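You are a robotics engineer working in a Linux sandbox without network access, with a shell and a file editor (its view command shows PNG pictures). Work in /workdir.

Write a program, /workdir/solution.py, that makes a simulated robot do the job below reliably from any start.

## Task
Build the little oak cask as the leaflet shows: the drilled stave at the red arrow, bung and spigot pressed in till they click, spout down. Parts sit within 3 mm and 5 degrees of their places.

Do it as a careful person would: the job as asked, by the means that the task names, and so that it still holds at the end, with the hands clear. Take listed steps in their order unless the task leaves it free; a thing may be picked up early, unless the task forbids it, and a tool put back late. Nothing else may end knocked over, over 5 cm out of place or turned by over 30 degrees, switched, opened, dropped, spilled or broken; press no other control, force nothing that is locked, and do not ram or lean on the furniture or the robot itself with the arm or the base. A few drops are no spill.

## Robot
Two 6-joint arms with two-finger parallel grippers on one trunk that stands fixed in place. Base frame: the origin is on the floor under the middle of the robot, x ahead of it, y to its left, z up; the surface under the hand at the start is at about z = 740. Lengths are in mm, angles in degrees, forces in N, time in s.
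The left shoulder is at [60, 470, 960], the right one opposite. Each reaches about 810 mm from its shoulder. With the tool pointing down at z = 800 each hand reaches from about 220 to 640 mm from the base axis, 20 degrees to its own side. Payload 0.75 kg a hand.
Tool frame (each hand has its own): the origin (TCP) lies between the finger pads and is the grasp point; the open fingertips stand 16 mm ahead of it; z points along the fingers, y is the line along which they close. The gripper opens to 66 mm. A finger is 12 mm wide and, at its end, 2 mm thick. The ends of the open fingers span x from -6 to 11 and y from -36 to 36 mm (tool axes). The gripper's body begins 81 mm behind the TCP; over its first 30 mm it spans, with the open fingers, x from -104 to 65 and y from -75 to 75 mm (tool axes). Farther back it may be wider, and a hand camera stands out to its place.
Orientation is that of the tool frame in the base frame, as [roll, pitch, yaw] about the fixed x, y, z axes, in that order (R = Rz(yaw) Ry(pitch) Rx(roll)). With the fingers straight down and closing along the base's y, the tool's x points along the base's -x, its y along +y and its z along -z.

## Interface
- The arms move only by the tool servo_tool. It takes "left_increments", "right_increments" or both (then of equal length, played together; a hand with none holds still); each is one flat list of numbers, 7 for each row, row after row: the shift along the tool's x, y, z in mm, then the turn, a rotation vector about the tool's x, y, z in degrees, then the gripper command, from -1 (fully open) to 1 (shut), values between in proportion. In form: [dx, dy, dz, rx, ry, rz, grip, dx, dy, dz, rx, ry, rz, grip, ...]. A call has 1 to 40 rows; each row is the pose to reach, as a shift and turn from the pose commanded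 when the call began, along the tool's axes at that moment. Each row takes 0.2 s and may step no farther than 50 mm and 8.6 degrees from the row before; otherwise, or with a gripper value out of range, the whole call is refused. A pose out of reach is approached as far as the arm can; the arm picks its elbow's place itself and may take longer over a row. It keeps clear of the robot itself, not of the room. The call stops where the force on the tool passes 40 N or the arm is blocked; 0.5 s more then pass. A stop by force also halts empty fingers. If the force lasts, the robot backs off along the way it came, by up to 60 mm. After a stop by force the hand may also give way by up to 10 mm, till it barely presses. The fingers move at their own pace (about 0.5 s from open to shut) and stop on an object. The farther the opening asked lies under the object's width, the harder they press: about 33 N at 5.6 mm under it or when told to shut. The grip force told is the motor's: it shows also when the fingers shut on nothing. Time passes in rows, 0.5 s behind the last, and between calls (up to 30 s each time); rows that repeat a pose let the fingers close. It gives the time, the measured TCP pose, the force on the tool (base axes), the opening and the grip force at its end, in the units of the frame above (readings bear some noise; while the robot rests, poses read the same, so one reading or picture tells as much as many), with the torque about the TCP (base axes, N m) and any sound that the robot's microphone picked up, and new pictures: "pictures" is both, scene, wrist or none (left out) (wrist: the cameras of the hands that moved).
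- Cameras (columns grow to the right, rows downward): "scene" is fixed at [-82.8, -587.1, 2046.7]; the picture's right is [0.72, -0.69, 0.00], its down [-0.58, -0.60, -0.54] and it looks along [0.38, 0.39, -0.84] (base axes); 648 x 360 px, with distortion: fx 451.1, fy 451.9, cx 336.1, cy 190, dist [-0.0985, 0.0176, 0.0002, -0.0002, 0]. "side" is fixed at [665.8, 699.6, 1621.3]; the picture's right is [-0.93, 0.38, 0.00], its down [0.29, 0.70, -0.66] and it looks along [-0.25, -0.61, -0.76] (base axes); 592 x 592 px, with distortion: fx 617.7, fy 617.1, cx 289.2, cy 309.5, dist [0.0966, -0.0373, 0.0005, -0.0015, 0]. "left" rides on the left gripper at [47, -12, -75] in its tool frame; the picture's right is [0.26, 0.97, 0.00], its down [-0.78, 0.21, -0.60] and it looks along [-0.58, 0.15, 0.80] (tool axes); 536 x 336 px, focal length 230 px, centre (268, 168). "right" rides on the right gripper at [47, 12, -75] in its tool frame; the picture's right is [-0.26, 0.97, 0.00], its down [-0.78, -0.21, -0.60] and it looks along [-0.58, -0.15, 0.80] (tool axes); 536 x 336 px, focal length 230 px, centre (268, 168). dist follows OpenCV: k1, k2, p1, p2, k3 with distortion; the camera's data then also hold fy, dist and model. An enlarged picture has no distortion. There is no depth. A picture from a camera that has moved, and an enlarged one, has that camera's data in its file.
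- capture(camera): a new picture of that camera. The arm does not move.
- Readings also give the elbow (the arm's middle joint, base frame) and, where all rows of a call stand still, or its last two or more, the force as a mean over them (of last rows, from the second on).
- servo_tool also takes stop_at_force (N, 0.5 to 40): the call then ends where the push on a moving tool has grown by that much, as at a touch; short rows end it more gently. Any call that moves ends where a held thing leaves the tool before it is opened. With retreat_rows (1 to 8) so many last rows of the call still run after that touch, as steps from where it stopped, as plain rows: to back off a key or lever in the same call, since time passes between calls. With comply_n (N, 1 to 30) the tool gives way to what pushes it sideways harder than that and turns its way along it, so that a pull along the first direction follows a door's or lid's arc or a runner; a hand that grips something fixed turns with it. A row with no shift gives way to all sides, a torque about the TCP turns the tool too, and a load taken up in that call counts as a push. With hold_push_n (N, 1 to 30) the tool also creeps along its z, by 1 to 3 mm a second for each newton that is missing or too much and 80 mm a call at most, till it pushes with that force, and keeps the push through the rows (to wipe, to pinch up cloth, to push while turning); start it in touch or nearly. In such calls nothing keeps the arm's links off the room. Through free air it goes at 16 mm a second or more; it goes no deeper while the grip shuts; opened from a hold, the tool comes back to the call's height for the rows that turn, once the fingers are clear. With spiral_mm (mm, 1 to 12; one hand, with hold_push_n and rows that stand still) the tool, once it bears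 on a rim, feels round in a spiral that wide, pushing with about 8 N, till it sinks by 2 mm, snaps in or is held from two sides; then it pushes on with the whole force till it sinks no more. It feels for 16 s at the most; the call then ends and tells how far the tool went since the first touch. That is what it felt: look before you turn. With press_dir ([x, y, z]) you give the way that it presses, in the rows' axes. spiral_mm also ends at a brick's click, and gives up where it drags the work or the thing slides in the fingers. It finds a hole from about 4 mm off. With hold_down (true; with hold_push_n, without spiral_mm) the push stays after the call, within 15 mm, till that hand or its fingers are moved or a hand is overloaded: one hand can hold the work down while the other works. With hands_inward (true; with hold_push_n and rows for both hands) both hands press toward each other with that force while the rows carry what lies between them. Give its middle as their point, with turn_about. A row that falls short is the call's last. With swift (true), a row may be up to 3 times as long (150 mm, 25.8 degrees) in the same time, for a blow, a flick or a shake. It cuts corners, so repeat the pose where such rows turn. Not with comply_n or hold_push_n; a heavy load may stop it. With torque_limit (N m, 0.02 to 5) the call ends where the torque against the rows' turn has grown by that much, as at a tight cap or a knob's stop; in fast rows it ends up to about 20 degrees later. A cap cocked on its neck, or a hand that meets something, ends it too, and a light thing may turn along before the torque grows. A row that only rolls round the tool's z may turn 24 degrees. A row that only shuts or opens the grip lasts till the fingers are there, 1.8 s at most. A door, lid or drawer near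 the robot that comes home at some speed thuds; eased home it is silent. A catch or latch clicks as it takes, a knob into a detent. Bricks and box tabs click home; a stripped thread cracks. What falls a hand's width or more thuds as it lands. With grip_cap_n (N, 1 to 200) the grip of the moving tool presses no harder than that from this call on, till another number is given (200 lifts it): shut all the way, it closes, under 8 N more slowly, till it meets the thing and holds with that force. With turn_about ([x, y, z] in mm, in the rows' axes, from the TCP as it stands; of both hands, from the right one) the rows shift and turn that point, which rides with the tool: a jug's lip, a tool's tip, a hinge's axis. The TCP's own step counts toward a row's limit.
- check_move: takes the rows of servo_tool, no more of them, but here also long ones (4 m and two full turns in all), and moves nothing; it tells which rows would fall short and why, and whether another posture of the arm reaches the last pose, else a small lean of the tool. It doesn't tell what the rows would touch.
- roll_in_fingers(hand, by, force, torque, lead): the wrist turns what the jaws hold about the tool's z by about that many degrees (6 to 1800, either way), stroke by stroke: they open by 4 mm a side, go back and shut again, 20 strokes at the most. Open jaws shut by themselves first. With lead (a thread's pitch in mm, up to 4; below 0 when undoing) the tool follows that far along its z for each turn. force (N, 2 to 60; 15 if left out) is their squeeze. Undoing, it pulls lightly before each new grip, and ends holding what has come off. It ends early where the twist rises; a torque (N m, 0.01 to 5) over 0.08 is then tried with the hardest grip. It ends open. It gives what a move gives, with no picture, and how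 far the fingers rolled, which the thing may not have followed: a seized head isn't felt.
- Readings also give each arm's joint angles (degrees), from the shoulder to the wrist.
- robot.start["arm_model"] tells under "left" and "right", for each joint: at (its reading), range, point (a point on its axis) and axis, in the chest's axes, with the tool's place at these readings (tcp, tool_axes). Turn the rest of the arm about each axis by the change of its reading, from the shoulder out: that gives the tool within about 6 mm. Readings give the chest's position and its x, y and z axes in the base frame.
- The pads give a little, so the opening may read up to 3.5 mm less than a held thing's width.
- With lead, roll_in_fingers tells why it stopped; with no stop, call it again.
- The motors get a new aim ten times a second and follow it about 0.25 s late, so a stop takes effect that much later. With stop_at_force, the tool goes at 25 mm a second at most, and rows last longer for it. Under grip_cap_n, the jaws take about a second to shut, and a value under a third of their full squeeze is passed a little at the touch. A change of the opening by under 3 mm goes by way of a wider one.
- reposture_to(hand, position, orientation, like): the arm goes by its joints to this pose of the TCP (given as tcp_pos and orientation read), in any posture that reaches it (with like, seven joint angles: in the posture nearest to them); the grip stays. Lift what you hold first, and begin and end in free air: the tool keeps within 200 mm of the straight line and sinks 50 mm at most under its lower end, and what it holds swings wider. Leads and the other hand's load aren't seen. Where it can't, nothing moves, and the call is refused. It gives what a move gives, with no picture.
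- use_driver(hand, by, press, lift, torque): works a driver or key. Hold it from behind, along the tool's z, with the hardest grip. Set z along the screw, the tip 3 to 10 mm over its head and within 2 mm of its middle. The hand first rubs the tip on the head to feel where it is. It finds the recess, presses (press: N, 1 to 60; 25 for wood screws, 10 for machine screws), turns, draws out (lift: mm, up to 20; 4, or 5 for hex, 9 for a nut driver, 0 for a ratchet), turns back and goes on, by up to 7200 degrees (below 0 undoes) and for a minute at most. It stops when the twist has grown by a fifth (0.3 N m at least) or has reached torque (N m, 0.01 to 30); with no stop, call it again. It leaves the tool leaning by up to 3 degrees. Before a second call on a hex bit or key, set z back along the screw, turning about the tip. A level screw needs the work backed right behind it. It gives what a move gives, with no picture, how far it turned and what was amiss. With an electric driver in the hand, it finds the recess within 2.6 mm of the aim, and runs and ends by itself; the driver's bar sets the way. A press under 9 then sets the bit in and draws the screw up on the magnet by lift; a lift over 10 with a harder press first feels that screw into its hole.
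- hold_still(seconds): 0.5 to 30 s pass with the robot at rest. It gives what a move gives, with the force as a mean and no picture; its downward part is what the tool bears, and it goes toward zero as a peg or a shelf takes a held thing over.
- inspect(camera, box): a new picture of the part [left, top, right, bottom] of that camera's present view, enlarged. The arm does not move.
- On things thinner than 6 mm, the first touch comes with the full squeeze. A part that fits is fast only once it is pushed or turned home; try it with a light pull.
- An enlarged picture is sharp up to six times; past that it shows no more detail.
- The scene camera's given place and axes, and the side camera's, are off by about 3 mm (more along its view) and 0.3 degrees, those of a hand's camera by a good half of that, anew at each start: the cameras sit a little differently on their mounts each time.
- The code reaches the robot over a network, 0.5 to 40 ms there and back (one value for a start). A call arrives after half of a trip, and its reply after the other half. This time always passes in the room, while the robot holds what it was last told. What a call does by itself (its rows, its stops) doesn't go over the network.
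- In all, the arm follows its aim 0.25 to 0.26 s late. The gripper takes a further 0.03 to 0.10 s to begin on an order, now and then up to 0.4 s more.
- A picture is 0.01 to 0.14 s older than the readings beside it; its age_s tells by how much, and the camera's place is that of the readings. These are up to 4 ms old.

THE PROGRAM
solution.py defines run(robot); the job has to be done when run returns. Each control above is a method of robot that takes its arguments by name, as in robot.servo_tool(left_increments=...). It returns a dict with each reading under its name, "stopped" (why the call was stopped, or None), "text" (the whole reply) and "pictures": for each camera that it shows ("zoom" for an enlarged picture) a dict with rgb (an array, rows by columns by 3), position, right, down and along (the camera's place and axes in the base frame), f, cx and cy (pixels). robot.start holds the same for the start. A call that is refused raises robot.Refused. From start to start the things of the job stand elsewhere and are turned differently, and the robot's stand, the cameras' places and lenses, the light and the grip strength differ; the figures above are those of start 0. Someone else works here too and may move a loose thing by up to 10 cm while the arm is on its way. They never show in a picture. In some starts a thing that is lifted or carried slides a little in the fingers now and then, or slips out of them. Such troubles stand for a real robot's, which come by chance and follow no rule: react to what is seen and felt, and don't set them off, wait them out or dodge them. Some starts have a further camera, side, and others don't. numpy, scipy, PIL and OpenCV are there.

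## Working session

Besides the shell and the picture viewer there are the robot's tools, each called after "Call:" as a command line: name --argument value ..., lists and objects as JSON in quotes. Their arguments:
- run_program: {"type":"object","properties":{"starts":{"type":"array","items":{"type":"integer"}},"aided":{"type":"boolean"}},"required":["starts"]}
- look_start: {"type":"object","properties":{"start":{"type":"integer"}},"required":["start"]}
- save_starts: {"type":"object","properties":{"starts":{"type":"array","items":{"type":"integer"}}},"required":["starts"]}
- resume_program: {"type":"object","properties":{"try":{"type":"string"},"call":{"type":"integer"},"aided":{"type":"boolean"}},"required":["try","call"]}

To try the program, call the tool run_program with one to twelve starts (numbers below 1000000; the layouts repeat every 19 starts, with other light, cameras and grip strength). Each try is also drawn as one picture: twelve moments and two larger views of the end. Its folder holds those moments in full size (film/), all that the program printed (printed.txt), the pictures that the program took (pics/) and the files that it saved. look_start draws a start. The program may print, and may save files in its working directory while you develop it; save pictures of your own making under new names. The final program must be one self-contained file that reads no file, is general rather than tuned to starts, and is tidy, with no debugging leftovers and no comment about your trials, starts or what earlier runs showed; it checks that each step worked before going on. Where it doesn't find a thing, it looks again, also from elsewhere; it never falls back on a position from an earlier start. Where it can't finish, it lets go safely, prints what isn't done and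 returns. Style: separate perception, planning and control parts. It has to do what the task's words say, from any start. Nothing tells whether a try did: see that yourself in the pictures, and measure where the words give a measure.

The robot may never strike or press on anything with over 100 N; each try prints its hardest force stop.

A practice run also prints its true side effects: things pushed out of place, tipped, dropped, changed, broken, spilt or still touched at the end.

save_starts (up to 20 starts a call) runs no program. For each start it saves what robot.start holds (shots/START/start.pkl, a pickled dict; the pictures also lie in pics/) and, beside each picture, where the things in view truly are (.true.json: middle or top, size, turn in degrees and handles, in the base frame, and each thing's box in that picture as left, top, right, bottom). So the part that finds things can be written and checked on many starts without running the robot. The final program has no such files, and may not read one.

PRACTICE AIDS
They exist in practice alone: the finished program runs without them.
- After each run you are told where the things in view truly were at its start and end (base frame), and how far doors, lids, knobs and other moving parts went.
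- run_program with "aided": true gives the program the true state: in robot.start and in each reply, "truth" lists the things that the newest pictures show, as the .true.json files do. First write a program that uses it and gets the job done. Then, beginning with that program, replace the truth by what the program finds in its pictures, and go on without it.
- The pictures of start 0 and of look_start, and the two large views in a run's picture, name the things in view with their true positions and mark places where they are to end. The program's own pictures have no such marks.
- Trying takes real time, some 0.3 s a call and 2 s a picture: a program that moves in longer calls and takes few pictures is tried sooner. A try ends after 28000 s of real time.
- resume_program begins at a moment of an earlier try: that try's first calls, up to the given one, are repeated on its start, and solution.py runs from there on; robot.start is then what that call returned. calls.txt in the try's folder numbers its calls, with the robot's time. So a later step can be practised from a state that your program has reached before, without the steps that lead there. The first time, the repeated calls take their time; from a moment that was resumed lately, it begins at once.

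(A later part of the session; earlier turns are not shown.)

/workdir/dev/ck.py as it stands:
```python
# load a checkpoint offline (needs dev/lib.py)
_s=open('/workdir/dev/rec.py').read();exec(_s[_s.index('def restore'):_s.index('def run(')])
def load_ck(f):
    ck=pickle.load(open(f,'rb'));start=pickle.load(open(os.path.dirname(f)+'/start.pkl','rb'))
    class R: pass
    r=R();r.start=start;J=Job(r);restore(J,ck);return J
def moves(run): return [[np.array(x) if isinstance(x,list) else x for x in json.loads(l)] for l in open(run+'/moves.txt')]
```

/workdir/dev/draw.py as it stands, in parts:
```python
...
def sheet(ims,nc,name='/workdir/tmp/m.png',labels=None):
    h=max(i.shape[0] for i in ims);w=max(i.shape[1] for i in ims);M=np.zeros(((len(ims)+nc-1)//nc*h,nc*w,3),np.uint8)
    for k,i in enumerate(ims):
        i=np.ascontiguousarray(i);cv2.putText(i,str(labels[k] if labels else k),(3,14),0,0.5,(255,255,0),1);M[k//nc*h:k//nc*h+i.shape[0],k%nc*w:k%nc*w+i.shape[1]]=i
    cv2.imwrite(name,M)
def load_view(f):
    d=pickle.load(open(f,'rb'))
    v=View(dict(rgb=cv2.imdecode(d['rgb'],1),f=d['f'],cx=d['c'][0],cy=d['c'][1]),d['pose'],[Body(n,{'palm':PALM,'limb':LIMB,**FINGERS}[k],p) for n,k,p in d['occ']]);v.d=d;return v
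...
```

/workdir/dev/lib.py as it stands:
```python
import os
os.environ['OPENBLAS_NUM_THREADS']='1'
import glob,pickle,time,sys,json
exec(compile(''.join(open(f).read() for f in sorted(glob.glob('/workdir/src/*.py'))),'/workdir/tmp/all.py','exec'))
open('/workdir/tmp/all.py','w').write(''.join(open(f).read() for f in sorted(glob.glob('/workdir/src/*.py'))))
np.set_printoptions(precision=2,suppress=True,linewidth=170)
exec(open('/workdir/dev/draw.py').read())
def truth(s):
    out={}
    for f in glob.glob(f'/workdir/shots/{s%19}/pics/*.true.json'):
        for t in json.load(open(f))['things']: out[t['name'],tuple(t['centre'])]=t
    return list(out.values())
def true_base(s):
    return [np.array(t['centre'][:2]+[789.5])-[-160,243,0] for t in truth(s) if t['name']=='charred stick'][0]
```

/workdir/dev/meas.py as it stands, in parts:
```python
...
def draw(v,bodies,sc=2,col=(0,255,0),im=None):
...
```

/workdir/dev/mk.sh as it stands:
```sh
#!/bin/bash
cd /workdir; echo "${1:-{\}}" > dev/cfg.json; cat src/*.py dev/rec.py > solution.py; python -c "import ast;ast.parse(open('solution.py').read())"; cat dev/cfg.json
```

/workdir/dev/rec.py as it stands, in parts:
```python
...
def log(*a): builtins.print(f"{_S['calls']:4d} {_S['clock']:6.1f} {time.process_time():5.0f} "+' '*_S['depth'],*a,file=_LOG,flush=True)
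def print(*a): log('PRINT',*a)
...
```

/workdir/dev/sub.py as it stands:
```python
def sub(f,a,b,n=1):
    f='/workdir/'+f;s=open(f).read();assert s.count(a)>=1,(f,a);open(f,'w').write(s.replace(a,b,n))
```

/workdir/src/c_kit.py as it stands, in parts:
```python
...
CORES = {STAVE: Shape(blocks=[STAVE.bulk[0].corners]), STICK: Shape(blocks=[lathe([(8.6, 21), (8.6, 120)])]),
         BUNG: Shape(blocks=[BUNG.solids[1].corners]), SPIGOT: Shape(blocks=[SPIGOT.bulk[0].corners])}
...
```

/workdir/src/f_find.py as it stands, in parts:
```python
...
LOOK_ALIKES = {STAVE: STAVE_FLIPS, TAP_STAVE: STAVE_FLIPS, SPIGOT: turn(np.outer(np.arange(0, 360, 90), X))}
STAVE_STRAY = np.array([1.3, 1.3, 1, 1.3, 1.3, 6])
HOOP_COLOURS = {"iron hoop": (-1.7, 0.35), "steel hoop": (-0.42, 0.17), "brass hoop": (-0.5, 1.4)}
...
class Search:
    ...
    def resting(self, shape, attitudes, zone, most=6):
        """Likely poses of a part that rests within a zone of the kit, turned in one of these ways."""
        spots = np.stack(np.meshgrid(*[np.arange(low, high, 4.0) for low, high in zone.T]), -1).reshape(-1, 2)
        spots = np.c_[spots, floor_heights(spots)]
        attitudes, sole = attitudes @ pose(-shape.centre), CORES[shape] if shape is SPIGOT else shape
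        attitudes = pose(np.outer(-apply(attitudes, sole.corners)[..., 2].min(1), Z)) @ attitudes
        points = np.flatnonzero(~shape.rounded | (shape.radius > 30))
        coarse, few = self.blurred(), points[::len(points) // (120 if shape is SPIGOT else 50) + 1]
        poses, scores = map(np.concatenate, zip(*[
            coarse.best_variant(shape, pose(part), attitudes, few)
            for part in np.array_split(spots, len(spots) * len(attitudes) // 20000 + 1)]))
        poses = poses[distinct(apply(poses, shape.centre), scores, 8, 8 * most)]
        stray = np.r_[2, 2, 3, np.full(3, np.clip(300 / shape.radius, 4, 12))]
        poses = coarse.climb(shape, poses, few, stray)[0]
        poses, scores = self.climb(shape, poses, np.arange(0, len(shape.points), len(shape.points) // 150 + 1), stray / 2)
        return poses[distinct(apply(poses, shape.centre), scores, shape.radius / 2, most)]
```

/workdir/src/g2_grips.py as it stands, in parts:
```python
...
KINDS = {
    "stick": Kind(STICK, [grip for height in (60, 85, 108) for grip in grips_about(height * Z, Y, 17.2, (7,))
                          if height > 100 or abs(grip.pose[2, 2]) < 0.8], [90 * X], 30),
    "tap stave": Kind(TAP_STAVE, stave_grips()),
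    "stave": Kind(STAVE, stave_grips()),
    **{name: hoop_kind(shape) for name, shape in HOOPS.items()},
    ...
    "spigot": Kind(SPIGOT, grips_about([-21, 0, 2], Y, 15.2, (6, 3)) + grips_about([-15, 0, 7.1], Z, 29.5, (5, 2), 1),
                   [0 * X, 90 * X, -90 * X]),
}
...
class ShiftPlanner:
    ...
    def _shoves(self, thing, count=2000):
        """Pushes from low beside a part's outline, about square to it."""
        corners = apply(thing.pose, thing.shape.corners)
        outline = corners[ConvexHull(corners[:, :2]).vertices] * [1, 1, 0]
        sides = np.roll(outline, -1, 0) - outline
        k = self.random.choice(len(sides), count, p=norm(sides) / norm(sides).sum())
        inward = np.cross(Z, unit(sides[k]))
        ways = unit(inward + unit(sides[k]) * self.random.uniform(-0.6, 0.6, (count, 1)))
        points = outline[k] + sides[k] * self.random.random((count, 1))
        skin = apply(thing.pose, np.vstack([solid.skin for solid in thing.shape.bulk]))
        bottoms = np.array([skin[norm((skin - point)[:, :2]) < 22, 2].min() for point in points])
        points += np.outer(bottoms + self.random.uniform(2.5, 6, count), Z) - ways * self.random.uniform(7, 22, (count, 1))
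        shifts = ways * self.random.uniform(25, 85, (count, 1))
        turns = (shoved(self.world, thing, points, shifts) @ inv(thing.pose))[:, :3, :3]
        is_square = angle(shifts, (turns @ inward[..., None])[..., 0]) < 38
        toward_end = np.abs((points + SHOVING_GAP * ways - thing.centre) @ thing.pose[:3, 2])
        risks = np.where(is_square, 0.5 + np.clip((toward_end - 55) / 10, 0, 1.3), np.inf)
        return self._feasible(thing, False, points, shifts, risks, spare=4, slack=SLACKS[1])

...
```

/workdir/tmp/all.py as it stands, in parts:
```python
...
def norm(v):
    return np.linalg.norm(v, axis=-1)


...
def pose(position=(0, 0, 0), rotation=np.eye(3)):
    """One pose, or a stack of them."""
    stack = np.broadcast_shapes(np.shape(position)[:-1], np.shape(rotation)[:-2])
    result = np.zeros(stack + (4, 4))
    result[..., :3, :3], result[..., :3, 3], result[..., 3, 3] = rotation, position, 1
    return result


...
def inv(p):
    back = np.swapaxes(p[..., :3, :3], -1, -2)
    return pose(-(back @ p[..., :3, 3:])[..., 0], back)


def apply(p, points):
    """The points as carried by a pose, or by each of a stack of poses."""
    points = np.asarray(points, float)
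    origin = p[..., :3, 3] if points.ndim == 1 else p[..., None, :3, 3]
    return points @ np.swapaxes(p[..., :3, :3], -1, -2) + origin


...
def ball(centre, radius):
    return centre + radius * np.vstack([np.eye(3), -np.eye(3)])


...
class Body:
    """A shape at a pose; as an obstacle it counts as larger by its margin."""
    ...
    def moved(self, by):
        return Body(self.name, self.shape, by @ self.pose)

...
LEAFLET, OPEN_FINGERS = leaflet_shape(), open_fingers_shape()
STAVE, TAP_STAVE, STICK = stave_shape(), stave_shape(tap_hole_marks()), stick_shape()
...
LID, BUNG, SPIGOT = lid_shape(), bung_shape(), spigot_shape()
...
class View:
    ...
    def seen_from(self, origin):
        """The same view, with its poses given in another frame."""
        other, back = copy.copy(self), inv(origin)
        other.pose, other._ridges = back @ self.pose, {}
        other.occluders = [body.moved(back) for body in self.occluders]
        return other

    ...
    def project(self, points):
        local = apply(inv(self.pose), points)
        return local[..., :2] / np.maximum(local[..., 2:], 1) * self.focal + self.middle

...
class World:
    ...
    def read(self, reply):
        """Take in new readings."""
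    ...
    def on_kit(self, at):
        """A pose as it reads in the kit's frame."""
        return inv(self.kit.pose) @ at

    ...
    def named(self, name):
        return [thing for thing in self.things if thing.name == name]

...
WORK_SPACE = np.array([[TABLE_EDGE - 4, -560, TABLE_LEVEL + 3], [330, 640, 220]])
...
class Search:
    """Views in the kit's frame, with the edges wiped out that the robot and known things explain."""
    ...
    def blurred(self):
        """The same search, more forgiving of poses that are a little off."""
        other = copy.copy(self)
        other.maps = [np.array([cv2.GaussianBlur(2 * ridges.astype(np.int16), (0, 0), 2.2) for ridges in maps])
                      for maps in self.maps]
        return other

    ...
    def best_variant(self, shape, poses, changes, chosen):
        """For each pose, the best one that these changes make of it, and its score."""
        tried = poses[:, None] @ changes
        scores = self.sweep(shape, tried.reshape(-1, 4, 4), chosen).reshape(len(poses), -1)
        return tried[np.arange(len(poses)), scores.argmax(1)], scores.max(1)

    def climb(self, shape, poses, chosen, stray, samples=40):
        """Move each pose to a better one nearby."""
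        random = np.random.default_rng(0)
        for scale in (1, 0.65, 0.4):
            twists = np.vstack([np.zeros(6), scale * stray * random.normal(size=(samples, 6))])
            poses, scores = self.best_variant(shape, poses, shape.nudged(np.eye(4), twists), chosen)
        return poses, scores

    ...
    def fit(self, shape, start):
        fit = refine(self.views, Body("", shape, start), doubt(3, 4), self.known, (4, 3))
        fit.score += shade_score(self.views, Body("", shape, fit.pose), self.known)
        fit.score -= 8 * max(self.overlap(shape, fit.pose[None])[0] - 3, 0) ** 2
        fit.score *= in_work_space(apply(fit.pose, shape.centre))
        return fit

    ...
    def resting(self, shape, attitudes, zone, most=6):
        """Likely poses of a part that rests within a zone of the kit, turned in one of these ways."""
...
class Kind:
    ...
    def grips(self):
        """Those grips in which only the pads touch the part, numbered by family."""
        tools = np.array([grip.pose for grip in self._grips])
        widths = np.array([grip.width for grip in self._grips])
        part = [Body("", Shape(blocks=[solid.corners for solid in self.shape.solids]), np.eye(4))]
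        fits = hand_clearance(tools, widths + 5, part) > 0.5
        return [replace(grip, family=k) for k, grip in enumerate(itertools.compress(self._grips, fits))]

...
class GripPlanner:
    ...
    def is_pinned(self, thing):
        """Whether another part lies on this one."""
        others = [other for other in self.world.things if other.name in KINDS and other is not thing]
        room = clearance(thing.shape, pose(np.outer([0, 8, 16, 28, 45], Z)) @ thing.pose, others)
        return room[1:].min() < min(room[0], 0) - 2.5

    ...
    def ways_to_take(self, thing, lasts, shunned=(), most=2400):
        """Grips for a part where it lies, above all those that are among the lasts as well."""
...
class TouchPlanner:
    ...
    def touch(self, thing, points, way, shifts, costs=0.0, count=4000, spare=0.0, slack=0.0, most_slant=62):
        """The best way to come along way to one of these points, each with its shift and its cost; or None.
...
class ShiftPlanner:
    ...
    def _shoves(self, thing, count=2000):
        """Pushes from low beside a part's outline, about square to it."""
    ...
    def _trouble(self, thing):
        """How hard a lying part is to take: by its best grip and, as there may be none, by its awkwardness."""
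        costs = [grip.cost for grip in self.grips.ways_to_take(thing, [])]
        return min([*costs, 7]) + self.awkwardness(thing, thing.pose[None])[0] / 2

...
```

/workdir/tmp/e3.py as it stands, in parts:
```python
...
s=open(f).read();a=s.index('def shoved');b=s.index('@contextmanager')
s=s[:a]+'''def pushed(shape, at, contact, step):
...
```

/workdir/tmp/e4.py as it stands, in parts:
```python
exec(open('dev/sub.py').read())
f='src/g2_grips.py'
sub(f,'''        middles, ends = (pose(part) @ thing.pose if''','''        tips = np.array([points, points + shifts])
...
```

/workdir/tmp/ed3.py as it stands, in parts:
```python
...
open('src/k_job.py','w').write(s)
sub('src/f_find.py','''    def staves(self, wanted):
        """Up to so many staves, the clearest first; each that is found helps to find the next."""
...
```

```bash
cd /workdir && ls runs/026_start66/ck* | head -30 | tr '\n' ' '; ls runs/027_start66/ck* runs/027_start28/ck* | tr '\n' ' '; cat > tmp/t1.py <<'E'
exec(open('dev/lib.py').read());exec(open('dev/ck.py').read())
cks=sorted(glob.glob('runs/026_start66/ck*.pkl'))
for f in cks[:12:2]:
    J=load_ck(f);w=J.world
    t=min([t for t in w.named('stave') if not t.seated and not t.holder],key=lambda t:norm(apply(inv(w.kit.pose),t.centre)[:2]-(184,111)))
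    for most in (2400,20000):
        g=sorted(J.grips.ways_to_take(t,[],(),most),key=lambda g:g.cost)
        if g:break
    print(f[-10:],sum(x.seated for x in w.things),apply(inv(w.kit.pose),t.centre),w.on_kit(t.pose)[:3,2],w.on_kit(t.pose)[:3,0],J.grips.is_pinned(t),most,[(x.hand,round(x.cost,1)) for x in g[:3]])
print(w.on_kit(w.named('leaflet')[0].pose)[:3,3],apply(w.on_kit(w.named('leaflet')[0].pose),LEAFLET.corners))
E
timeout 100 python -u tmp/t1.py
```

```text
runs/026_start66/ck0065.pkl runs/026_start66/ck0079.pkl runs/026_start66/ck0086.pkl runs/026_start66/ck0109.pkl runs/026_start66/ck0113.pkl runs/026_start66/ck0132.pkl runs/026_start66/ck0153.pkl runs/026_start66/ck0156.pkl runs/026_start66/ck0168.pkl runs/026_start66/ck0181.pkl runs/026_start66/ck0197.pkl runs/026_start66/ck0200.pkl runs/026_start66/ck0212.pkl runs/026_start66/ck0265.pkl runs/026_start66/ck0269.pkl runs/026_start66/ck0280.pkl runs/026_start66/ck0294.pkl runs/026_start66/ck0314.pkl runs/026_start66/ck0318.pkl runs/026_start66/ck0330.pkl runs/026_start66/ck0343.pkl runs/026_start66/ck0361.pkl runs/026_start66/ck0365.pkl runs/026_start66/ck0378.pkl runs/026_start66/ck0390.pkl runs/026_start66/ck0408.pkl runs/026_start66/ck0411.pkl runs/026_start66/ck0422.pkl runs/026_start66/ck0434.pkl runs/026_start66/ck0455.pkl ck0065.pkl 0 [184.62 110.73 -21.09] [0.74 0.6  0.31] [-0.24 -0.2   0.95] False 20000 []
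ck0086.pkl 0 [184.62 110.73 -21.09] [0.74 0.6  0.31] [-0.24 -0.2   0.95] False 20000 []
ck0113.pkl 1 [184.62 110.73 -21.09] [0.74 0.6  0.31] [-0.24 -0.2   0.95] False 20000 []
ck0153.pkl 1 [184.62 110.73 -21.09] [0.74 0.6  0.31] [-0.24 -0.2   0.95] False 20000 []
ck0168.pkl 2 [184.62 110.73 -21.09] [0.74 0.6  0.31] [-0.24 -0.2   0.95] False 2400 [('left', np.float64(6.2)), ('left', np.float64(8.2))]
ck0197.pkl 2 [184.62 110.73 -21.09] [0.74 0.6  0.31] [-0.24 -0.2   0.95] False 2400 [('left', np.float64(6.2)), ('left', np.float64(8.3))]
[214.8   -1.95 -44.77] [[ 184.69 -209.77  -44.44]
 [ 338.33 -231.65  208.78]
 [ 244.92  205.88  -45.09]
 [ 398.57  184.01  208.13]
 [ 186.37 -210.02  -45.49]
 [ 340.02 -231.89  207.74]
 [ 246.61  205.64  -46.14]
 [ 400.26  183.77  207.09]
 [ 196.1  -191.21  -38.04]
 [ 294.39 -205.2   123.96]
 [ 250.6   184.86  -38.63]
 [ 348.89  170.87  123.37]
 [ 196.95 -191.33  -38.56]
 [ 295.24 -205.32  123.43]
 [ 251.45  184.74  -39.15]
 [ 349.74  170.75  122.85]
 [ 196.01 -201.31  -44.72]
 [ 196.04 -201.31  -43.72]
 [ 253.38  194.55  -45.34]
 [ 253.41  194.55  -44.34]
 [ 374.09 -227.13  -49.44]
 [ 374.12 -227.13  -48.44]
 [ 431.46  168.74  -50.06]
 [ 431.48  168.74  -49.06]]ls: cannot access 'runs/027_start66/ck*': No such file or directory
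ls: cannot access 'runs/027_start28/ck*': No such file or directory
```

```bash
cd /workdir && cat > tmp/t2.py <<'E'
exec(open('dev/lib.py').read());exec(open('dev/ck.py').read())
J=load_ck('runs/026_start66/ck0595.pkl');w=J.world
t=[t for t in w.named('stave') if not t.seated][0]
def state(run,call):
    L=[l.split() for l in open(f'runs/{run}/log.txt')]
    k=[int(l[3][1:]) for l in L if len(l)>3 and l[3][0]=='v' and l[3][1:].isdigit() and int(l[0])<=call][-1]
    T=load_view(f'runs/{run}/v{k:03d}.pkl').d['things'];K=[p for n,p,h in T if n=='kit'][0]
    return min([inv(K)@p for n,p,h in T if n=='stave'],key=lambda p:norm(apply(p,STAVE.centre)[:2]-(165,90)))
S=[state(*a) for a in (('027_start66',50),('027_start28',77),('027_start66',94),('027_start66',140),('027_start28',123))]
pickle.dump(S,open('tmp/S9.pkl','wb'))
for p in S:
    t.pose=w.kit.pose@p;t0=time.time()
    g=sorted(J.grips.ways_to_take(t,[],(),20000),key=lambda g:g.cost)
    print(apply(p,STAVE.centre),[(x.hand,round(x.cost,1)) for x in g[:3]],'trouble',J.shifts._trouble(t))
    for k in range(2):
        sh=list(itertools.islice(J.shifts._shoves(t),4))
        print('   ',[(s.touch.hand,np.round(s.touch.point),np.round(s.touch.shift),np.round(apply(w.on_kit(s.end),STAVE.centre)[:2])) for s in sh],round(time.time()-t0,1))
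E
timeout 100 python -u tmp/t2.py
```

```text
[167.17 122.61 -44.39] [] trouble 12.447721975768092
    [('left', array([ -1., -37.,  43.]), array([ -1.,  26., -11.]), array([175., 114.])), ('left', array([ -2., -15., 167.]), array([ -1.,   2., -73.]), array([152.,  73.])), ('left', array([ -1., -32.,  31.]), array([-0., 24.,  8.]), array([180., 122.])), ('left', array([ -3., -18., 169.]), array([ -0.,   9., -37.]), array([162., 101.]))] 1.3
    [('left', array([ -1., -35.,  58.]), array([-1., 32., -7.]), array([182., 109.])), ('left', array([ -4., -37.,  70.]), array([ -1.,  35., -19.]), array([182., 100.])), ('left', array([ -1., -12., 171.]), array([ -1.,  14., -82.]), array([154.,  68.])), ('left', array([ -1., -18., 164.]), array([ -0.,  10., -25.]), array([164., 110.]))] 2.1
[162.79  99.09 -44.73] [] trouble 12.181658429636844
    [('left', array([ -1.,   2., 159.]), array([ -0.,  -8., -31.]), array([157.,  86.])), ('left', array([ -2.,   2., 164.]), array([ -1.,   5., -51.]), array([157.,  74.])), ('left', array([ -2., -35., 129.]), array([ -1.,  23., -14.]), array([167.,  87.])), ('left', array([ -1., -18., 168.]), array([ -1.,   9., -29.]), array([162.,  84.]))] 1.4
    [('left', array([ -1., -20., 163.]), array([ -1.,  10., -23.]), array([163.,  88.])), ('left', array([ -1.,  -4., 163.]), array([ -1.,  17., -32.]), array([163.,  86.]))] 2.6
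[154.66  75.16 -42.82] [] trouble 10.745973132422705
    [('left', array([ -2., -19., 170.]), array([ -0.,   7., -33.]), array([153.,  54.])), ('left', array([ -5., -32., 149.]), array([  0.,  36., -18.]), array([163.,  58.])), ('left', array([ -1., -35., 154.]), array([ 0., 25., -9.]), array([160.,  67.])), ('left', array([ -1., -15., 168.]), array([  0.,  17., -49.]), array([153.,  41.]))] 1.4
    [('left', array([ -3., -15., 166.]), array([ -0.,   8., -31.]), array([153.,  57.])), ('left', array([ -4.,  11., 170.]), array([ -0., -10., -25.]), array([150.,  64.])), ('left', array([ -4., -37., 121.]), array([  0.,  24., -10.]), array([160.,  64.])), ('left', array([ -3., -30., 152.]), array([  0.,  36., -21.]), array([162.,  56.]))] 2.2
[153.03  58.68 -42.1 ] [] trouble 10.175709053761604
    [('left', array([ -2., -15., 169.]), array([ -0.,  12., -38.]), array([152.,  34.])), ('left', array([ -2.,  -9., 169.]), array([ -0.,  -8., -37.]), array([147.,  35.])), ('left', array([ -3., -38., 139.]), array([-0., 24., -7.]), array([158.,  51.])), ('left', array([ -3.,  -4., 159.]), array([ -1., -11., -48.]), array([143.,  26.]))] 2.0
    [('left', array([ -1.,  -9., 164.]), array([ -0.,  -9., -26.]), array([148.,  45.])), ('left', array([ -1., -15., 171.]), array([ -0.,   1., -34.]), array([150.,  38.])), ('left', array([ -2.,  -5., 165.]), array([ -0.,  -7., -27.]), array([149.,  44.])), ('left', array([ -1., -10., 159.]), array([ -1., -21., -56.]), array([141.,  20.]))] 3.1
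[154.71  48.1  -41.69] [] trouble 9.98032502371946
    [('left', array([ -2.,  -3., 165.]), array([  0.,   3., -26.]), array([153.,  35.])), ('left', array([ -2.,  -7., 165.]), array([  0.,  -4., -35.]), array([149.,  27.])), ('left', array([ -4., -16., 171.]), array([  0.,  11., -60.]), array([149.,   3.])), ('left', array([ -3., -11., 167.]), array([  1., -12., -45.]), array([145.,  18.]))] 2.3
    [('left', array([ -2., -15., 162.]), array([  0.,   4., -32.]), array([152.,  29.])), ('left', array([ -3., -33., 145.]), array([ -0.,  25., -13.]), array([160.,  37.])), ('left', array([ -3., -13., 169.]), array([  0.,  -4., -35.]), array([149.,  26.])), ('right', array([-2., 32.,  8.]), array([  0., -24., -10.]), array([158.,  51.]))] 3.4
```

```bash
cd /workdir && python - <<'E'
exec(open('dev/sub.py').read())
sub('src/g2_grips.py',"[0 * X, 90 * X, -90 * X]),","[0 * X, 90 * X, -90 * X, 180 * X, 90 * Y, -90 * Y]),")
sub('src/g2_grips.py',"""        risks = np.where(is_square, 0.5 + np.clip((toward_end - 55) / 10, 0, 1.3), np.inf)
""","""        may_slip_off = np.clip((toward_end - 55) / 10, 0, 1.3) * (1 - (ways @ thing.pose[:3, 2]) ** 2)
        risks = np.where(is_square, 0.5 + may_slip_off, np.inf)
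""")
E
cat dev/shift.py; cat > tmp/t3.py <<'E'
exec(open('dev/lib.py').read());exec(open('dev/ck.py').read())
run='runs/027_start14'
V=[load_view(f'{run}/v{k:03d}.pkl') for k in range(14,21)]
views=[v.seen_from([p for n,p,h in v.d['things'] if n=='kit'][0]) for v in V]
J=load_ck(run+'/ck0047.pkl');w=J.world
t0=time.time()
S=Search(views,[t.moved(inv(w.kit.pose)) for t in w.things])
zone=np.clip(np.array([-122,-35])+[[-150],[150]],*WORK_SPACE[:,:2])
for at in S.resting(SPIGOT,KINDS['spigot'].rests,zone):
    f=S.fit(SPIGOT,at);print(round(f.score),round(f.share,2),apply(f.pose,SPIGOT.centre),f.pose[:3,0],f.pose[:3,2])
print(time.time()-t0)
E
(timeout 100 python -u tmp/t3.py > tmp/o3.txt 2>&1 &) ; timeout 120 python -u dev/shift.py tmp/m.png 026_start66:595 026_start66:595 026_start66:595; cat tmp/o3.txt
```

```text
# shift.py case... : simulate the shifting of awkward staves
exec(open('dev/lib.py').read());exec(open('dev/ck.py').read());exec(open('dev/fake.py').read())
_s=open('dev/shove.py').read();exec(_s[_s.index('tiles=[]'):_s.index('def trial')])
def trial(w,t,tag,seed=1):
    P=Planner(w);P.random=np.random.default_rng(seed);P.unseen_height=12;G=GripPlanner(P);T=ShiftPlanner(TouchPlanner(G));nd=0;seq=[];out=[];fails=0;k=0
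    while k<6 and fails<3:
        t0=time.time();ws=G.ways_to_take(t,[],most=6000);c=min([g.cost for g in ws],default=99);p=w.on_kit(t.pose)
        out.append(f'{apply(p,t.shape.centre)[:2].round()}y{azimuth(p[:3,2]):.0f} c{c:.1f} a{T.awkwardness(t,t.pose[None])[0]:.1f}')
        ex=c-3.3-.4*k;tc=None
        if ex<=0:break
        S=T.plan(t,.3 if ex<1.2 else -1.5-fails,.7*nd);tc=S and S.touch
        if not tc:
            if c<99:break
            fails+=1;out.append('none');continue
        sh=t.pose[:3,:3]@tc.shift;seq.append((t.pose,t.pose@tc.pose,sh));out.append(f'[{"drag" if S.is_drag else "shove"} {S.cost:.1f} {tc.hand[0]} {norm(sh):.0f}mm t{angle((t.pose@tc.pose)[:3,2],-Z):.0f} {time.time()-t0:.0f}s]')
        sh=sh*P.random.uniform(.75,1)+P.random.normal(size=3)*[2,2,0];nd=S.is_drag*(nd+1);w.put(t,pose(sh)@t.pose if S.is_drag else shoved(w,t,apply(t.pose,tc.point)+P.random.normal(size=(1,3))*[2,2,0],sh[None])[0],doubt(1,1));k+=1
    seq.append((t.pose,None,None));print(tag,*out,flush=True);draw(w,t,seq)
for a in sys.argv[2:]:
    r,c,*seed=a.split(':')
    if r.isdigit():
        w=fake_world(int(r));t=min(w.things,key=lambda t:norm(apply(inv(w.kit.pose),t.centre)[:2]-eval(c)));w.things=[x for x in w.things if 'stave' not in x.name or x is t]
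    else:
        f=sorted(x for x in glob.glob(f'runs/{r}/ck*.pkl') if int(x[-8:-4])>=int(c))[0]
        w=load_ck(f).world;t=[t for t in w.named('stave') if not t.seated][0]
    trial(w,t,a,*map(int,seed))
while len(tiles)%4:tiles.append(tiles[0]*0)
cv2.imwrite(sys.argv[1],np.vstack([np.hstack(tiles[k:k+4]) for k in range(0,len(tiles),4)])[...,::-1])
026_start66:595 [173. 115.]y52 c99.0 a10.4 [shove 7.9 l 79mm t44 16s] [153.  74.]y66 c99.0 a7.2 [shove 6.6 l 70mm t48 32s] [144.  33.]y75 c3.2 a6.5
026_start66:595 [173. 115.]y52 c99.0 a10.4 [shove 7.9 l 79mm t44 16s] [153.  74.]y66 c99.0 a7.2 [shove 6.6 l 70mm t48 30s] [144.  33.]y75 c3.2 a6.5
-15 0.14 [-92.05 -40.03 -24.28] [-0.05  0.99  0.09] [-0.02  0.09 -1.  ]
-18 0.11 [-89.34 -61.7  -27.35] [-0.11 -0.05 -0.99] [-0.93 -0.35  0.12]
-82 0.11 [ -9.7  -21.77   4.85] [-0.09 -0.99 -0.1 ] [ 0.97 -0.11  0.23]
-45 0.09 [-8.39  7.14  9.56] [-0.12 -0.99  0.08] [-0.99  0.12 -0.04]
-43 0.1 [-4.4  35.14  5.77] [ 0.17  0.98 -0.07] [ 0.98 -0.16  0.13]
1 0.26 [-213.47  -11.31  -42.61] [1.   0.01 0.  ] [ 0.    0.18 -0.98]
5.095279693603516
```

```bash
cd /workdir && grep -n "SPIGOT = " -A8 src/c_kit.py; grep -n "CORES" -A3 src/c_kit.py | head; cat > tmp/t3.py <<'E'
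exec(open('dev/lib.py').read());exec(open('dev/ck.py').read())
run='runs/027_start14'
J=load_ck(run+'/ck0047.pkl');w=J.world
ims=[]
for rng in (range(14,21),range(21,29)):
    V=[load_view(f'{run}/v{k:03d}.pkl') for k in rng]
    views=[v.seen_from([p for n,p,h in v.d['things'] if n=='kit'][0]) for v in V]
    t0=time.time()
    S=Search(views,[t.moved(inv(w.kit.pose)) for t in w.things])
    shape=SPIGOT
    g=np.arange(-12,13,4);spots=np.stack(np.meshgrid(g,g,g),-1).reshape(-1,3)+[-92,-40,-16]
    att=KINDS['spigot'].rests@pose(-shape.centre)
    points = np.flatnonzero(~shape.rounded | (shape.radius > 30));few=points[::len(points)//120+1]
    C=S.blurred();P,sc=C.best_variant(shape,pose(spots),att,few)
    o=np.argsort(-sc)[:30];P,s2=C.climb(shape,P[o],few,np.r_[2,2,3,10,10,10])
    F=sorted([S.fit(shape,p) for p in P],key=lambda f:-f.score)
    print(np.sort(sc)[-5:],len(few),shape.radius)
    for f in F[:3]:print(round(f.score),round(f.share,2),apply(f.pose,SPIGOT.centre),f.pose[:3,0],f.pose[:3,2])
    print(time.time()-t0)
    for v in views[:3]:
        b=Body('',shape,F[0].pose);px=v.project(ball(b.centre,45));lo,hi=px.min(0),px.max(0);s=300/(hi-lo).max()
        ims.append(cv2.getRectSubPix(draw(v,[b],sc=s,others=S.known),(300,300),tuple(map(float,(lo+hi)/2*s))))
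sheet(ims,3)
E
timeout 60 python -u tmp/t3.py
```

```text
127:LID, BUNG, SPIGOT = lid_shape(), bung_shape(), spigot_shape()
128-# What is left of a part without the end that goes into a hole.
129-CORES = {STAVE: Shape(blocks=[STAVE.bulk[0].corners]), STICK: Shape(blocks=[lathe([(8.6, 21), (8.6, 120)])]),
130-         BUNG: Shape(blocks=[BUNG.solids[1].corners]), SPIGOT: Shape(blocks=[SPIGOT.bulk[0].corners])}
131-FINGERS = {side: finger_shape(side) for side in (1, -1)}
132-RAIL = np.vstack([box(-19, 22, -76, 76, -110, -77), box(-36, 30, -15, 15, -110, -77)])
133-BRACKET = np.array([[x, y, z] for y in (-24, 24) for x, z in ((-30, -110), (-104, -91), (-117, -120), (-108, -145), (-30, -145))])
134-PALM = Shape(blocks=[RAIL, box(-30, 32, -40, 40, -150, -110), BRACKET,
135-                     box(30, 63, -24, 24, -95, -65), box(-30, 30, -32, 32, -225, -150)])
129:CORES = {STAVE: Shape(blocks=[STAVE.bulk[0].corners]), STICK: Shape(blocks=[lathe([(8.6, 21), (8.6, 120)])]),
130-         BUNG: Shape(blocks=[BUNG.solids[1].corners]), SPIGOT: Shape(blocks=[SPIGOT.bulk[0].corners])}
131-FINGERS = {side: finger_shape(side) for side in (1, -1)}
132-RAIL = np.vstack([box(-19, 22, -76, 76, -110, -77), box(-36, 30, -15, 15, -110, -77)])
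[2.76 2.77 2.78 2.87 3.18] 108 31.44761517190135
24 0.44 [-88.93 -34.28 -12.82] [ 0.    0.01 -1.  ] [ 1.   -0.02  0.  ]
24 0.43 [-88.91 -34.27 -12.86] [ 0.    0.02 -1.  ] [ 1.   -0.02  0.  ]
20 0.41 [-88.82 -34.32 -13.  ] [-0.    0.02 -1.  ] [ 1.   -0.02 -0.  ]
1.3379316329956055
[3.3  3.43 3.81 4.4  4.48] 108 31.44761517190135
19 0.29 [-86.52 -34.45 -13.53] [-0.01  0.   -1.  ] [-1.   -0.05  0.01]
1 0.25 [-87.67 -33.55 -13.42] [-0.01 -0.   -1.  ] [-0.08 -1.    0.  ]
-6 0.24 [-87.58 -35.81 -13.31] [-0.01 -0.01 -1.  ] [-0.15  0.99 -0.01]
1.4509124755859375
```

View /workdir/tmp/m.png

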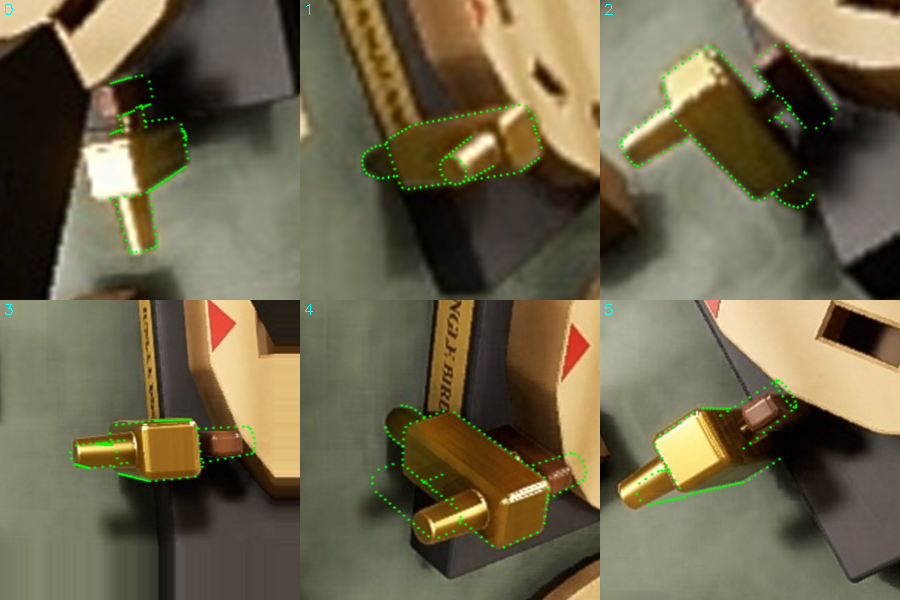

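```bash
cd /workdir && grep -n "def spigot_shape" -A12 src/c_kit.py; python - <<'E'
exec(open('dev/sub.py').read())
sub('src/f_find.py',"""        attitudes, sole = attitudes @ pose(-shape.centre), CORES[shape] if shape is SPIGOT else shape
        attitudes = pose(np.outer(-apply(attitudes, sole.corners)[..., 2].min(1), Z)) @ attitudes
""","""        attitudes, sole = attitudes @ pose(-shape.centre), SPIGOT_BARREL if shape is SPIGOT else shape.corners
        attitudes = pose(np.outer(-apply(attitudes, sole)[..., 2].min(1), Z)) @ attitudes
""")
sub('src/f_find.py',"""STAVE_STRAY = ""","""SPIGOT_BARREL = SPIGOT.corners[np.abs(SPIGOT.corners[:, 2]) < 8.5]
STAVE_STRAY = """)
E
cat > tmp/t3.py <<'E'
exec(open('dev/lib.py').read());exec(open('dev/ck.py').read())
print(SPIGOT_BARREL.min(0),SPIGOT_BARREL.max(0),CORES[SPIGOT].corners.min(0),CORES[SPIGOT].corners.max(0))
for run,ck,rng in (('runs/027_start14',47,range(14,21)),('runs/027_start14',47,range(29,37)),('runs/027_start2',46,range(14,21))):
    V=[load_view(f'{run}/v{k:03d}.pkl') for k in rng]
    views=[v.seen_from([p for n,p,h in v.d['things'] if n=='kit'][0]) for v in V]
    J=load_ck(run+f'/ck{ck:04d}.pkl');w=J.world
    t0=time.time()
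    S=Search(views,[t.moved(inv(w.kit.pose)) for t in w.things])
    zone=np.clip(np.array([-122,-35])+[[-150],[150]],*WORK_SPACE[:,:2])
    for at in S.resting(SPIGOT,KINDS['spigot'].rests,zone):
        f=S.fit(SPIGOT,at);print(round(f.score),round(f.share,2),apply(f.pose,SPIGOT.centre),f.pose[:3,0],f.pose[:3,2])
    print(time.time()-t0)
E
timeout 60 python -u tmp/t3.py
```

```text
87:def spigot_shape():
88-    """The plug points along x from the origin; the spout points down."""
89-    body, handle = (-39.3, 0, -7.6, 7.6, -7.6, 7.6), (-32.2, -6.8, -2.8, 2.8, 13.3, 21.9)
90-    round_parts = [apply(turn(90 * Y), lathe([(4.8, 0), (4.8, 9.8), (3.6, 13.2)], 16)),
91-                   lathe([(4.9, -7.4), (3.85, -24)], 16) - 30.7 * X, lathe([(3.3, 7), (3.3, 14)], 16) - 19.6 * X]
92-    return Shape([rounded_box(1.3, *body), rounded_box(1, *handle), *round_parts], spacing=2,
93-                 bulk=[box(*body), box(*handle), *round_parts[:2]])
94-
95-
96-def finger_solid(side, *sections):
97-    """A piece of a finger in the tool's frame, from cross-sections (z, least x, most x, least y, most y)."""
98-    return np.array([(x, side * y, z) for z, x0, x1, y0, y1 in sections for x in (x0, x1) for y in (y0, y1)])
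99-
[-39.3  -7.6  -7.6] [13.2  7.6  7.6] [-39.3  -7.6  -7.6] [0.  7.6 7.6]
21 0.42 [-88.87 -34.32 -12.72] [-0.    0.02 -1.  ] [ 1.   -0.02 -0.  ]
-358 0.09 [-82.82 -58.79 -33.56] [-0.96 -0.27 -0.12] [-0.11 -0.04  0.99]
-82 0.11 [ -9.7  -21.77   4.85] [-0.09 -0.99 -0.1 ] [ 0.97 -0.11  0.23]
-70 0.15 [-68.51 -41.58 -14.88] [ 0.94 -0.21  0.26] [ 0.27  0.05 -0.96]
-45 0.09 [-8.39  7.14  9.56] [-0.12 -0.99  0.08] [-0.99  0.12 -0.04]
-43 0.1 [-4.4  35.14  5.77] [ 0.17  0.98 -0.07] [ 0.98 -0.16  0.13]
4.9880712032318115
-38 0.21 [ -13.22 -102.2   -35.5 ] [-0.97  0.2  -0.14] [ 0.24  0.84 -0.49]
-21 0.23 [-227.13   -8.61  -42.9 ] [-0.99 -0.03 -0.17] [ 0.16  0.14 -0.98]
-143 0.24 [  9.47 -84.13 -34.51] [ 0.98 -0.15  0.11] [-0.18 -0.92  0.35]
-39 0.16 [   1.28 -106.87  -37.91] [0.19 0.96 0.2 ] [ 0.01 -0.2   0.98]
-302 0.18 [-14.27 -77.78 -33.69] [-1.    0.09 -0.01] [-0.09 -1.   -0.03]
23 0.42 [-88.68 -34.7  -12.76] [ 0.  0. -1.] [1.   0.01 0.  ]
5.562531471252441
41 0.41 [-102.13   -2.05  -31.49] [ 0.7  -0.71 -0.04] [0.71 0.7  0.01]
-37 0.12 [-136.23  -14.09  -27.6 ] [-0.81 -0.58  0.04] [ 0.04 -0.13 -0.99]
-39 0.14 [-46.54 -83.42 -31.95] [-1.    0.05 -0.06] [ 0.07  0.18 -0.98]
-48 0.14 [-124.41   -4.33  -35.32] [0.56 0.82 0.07] [-0.1  -0.02  0.99]
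-6 0.25 [-26.43 -83.92 -31.26] [-1.    0.03 -0.04] [ 0.04  0.02 -1.  ]
-48 0.16 [   3.04 -103.48  -37.93] [1.   0.02 0.03] [-0.02  1.   -0.01]
5.024345397949219
```

```bash
cd /workdir && cp src/*.py old/src15/ && dev/mk.sh '{"limit":8400}' && cat dev/cfg.json && python -c "import ast;ast.parse(open('solution.py').read())" && df -h /workdir | tail -1 && pgrep -fa python | head
```

```text
{"limit":8400}
{"limit":8400}
/dev/vda        252G  4.5G   77G   6% /
```

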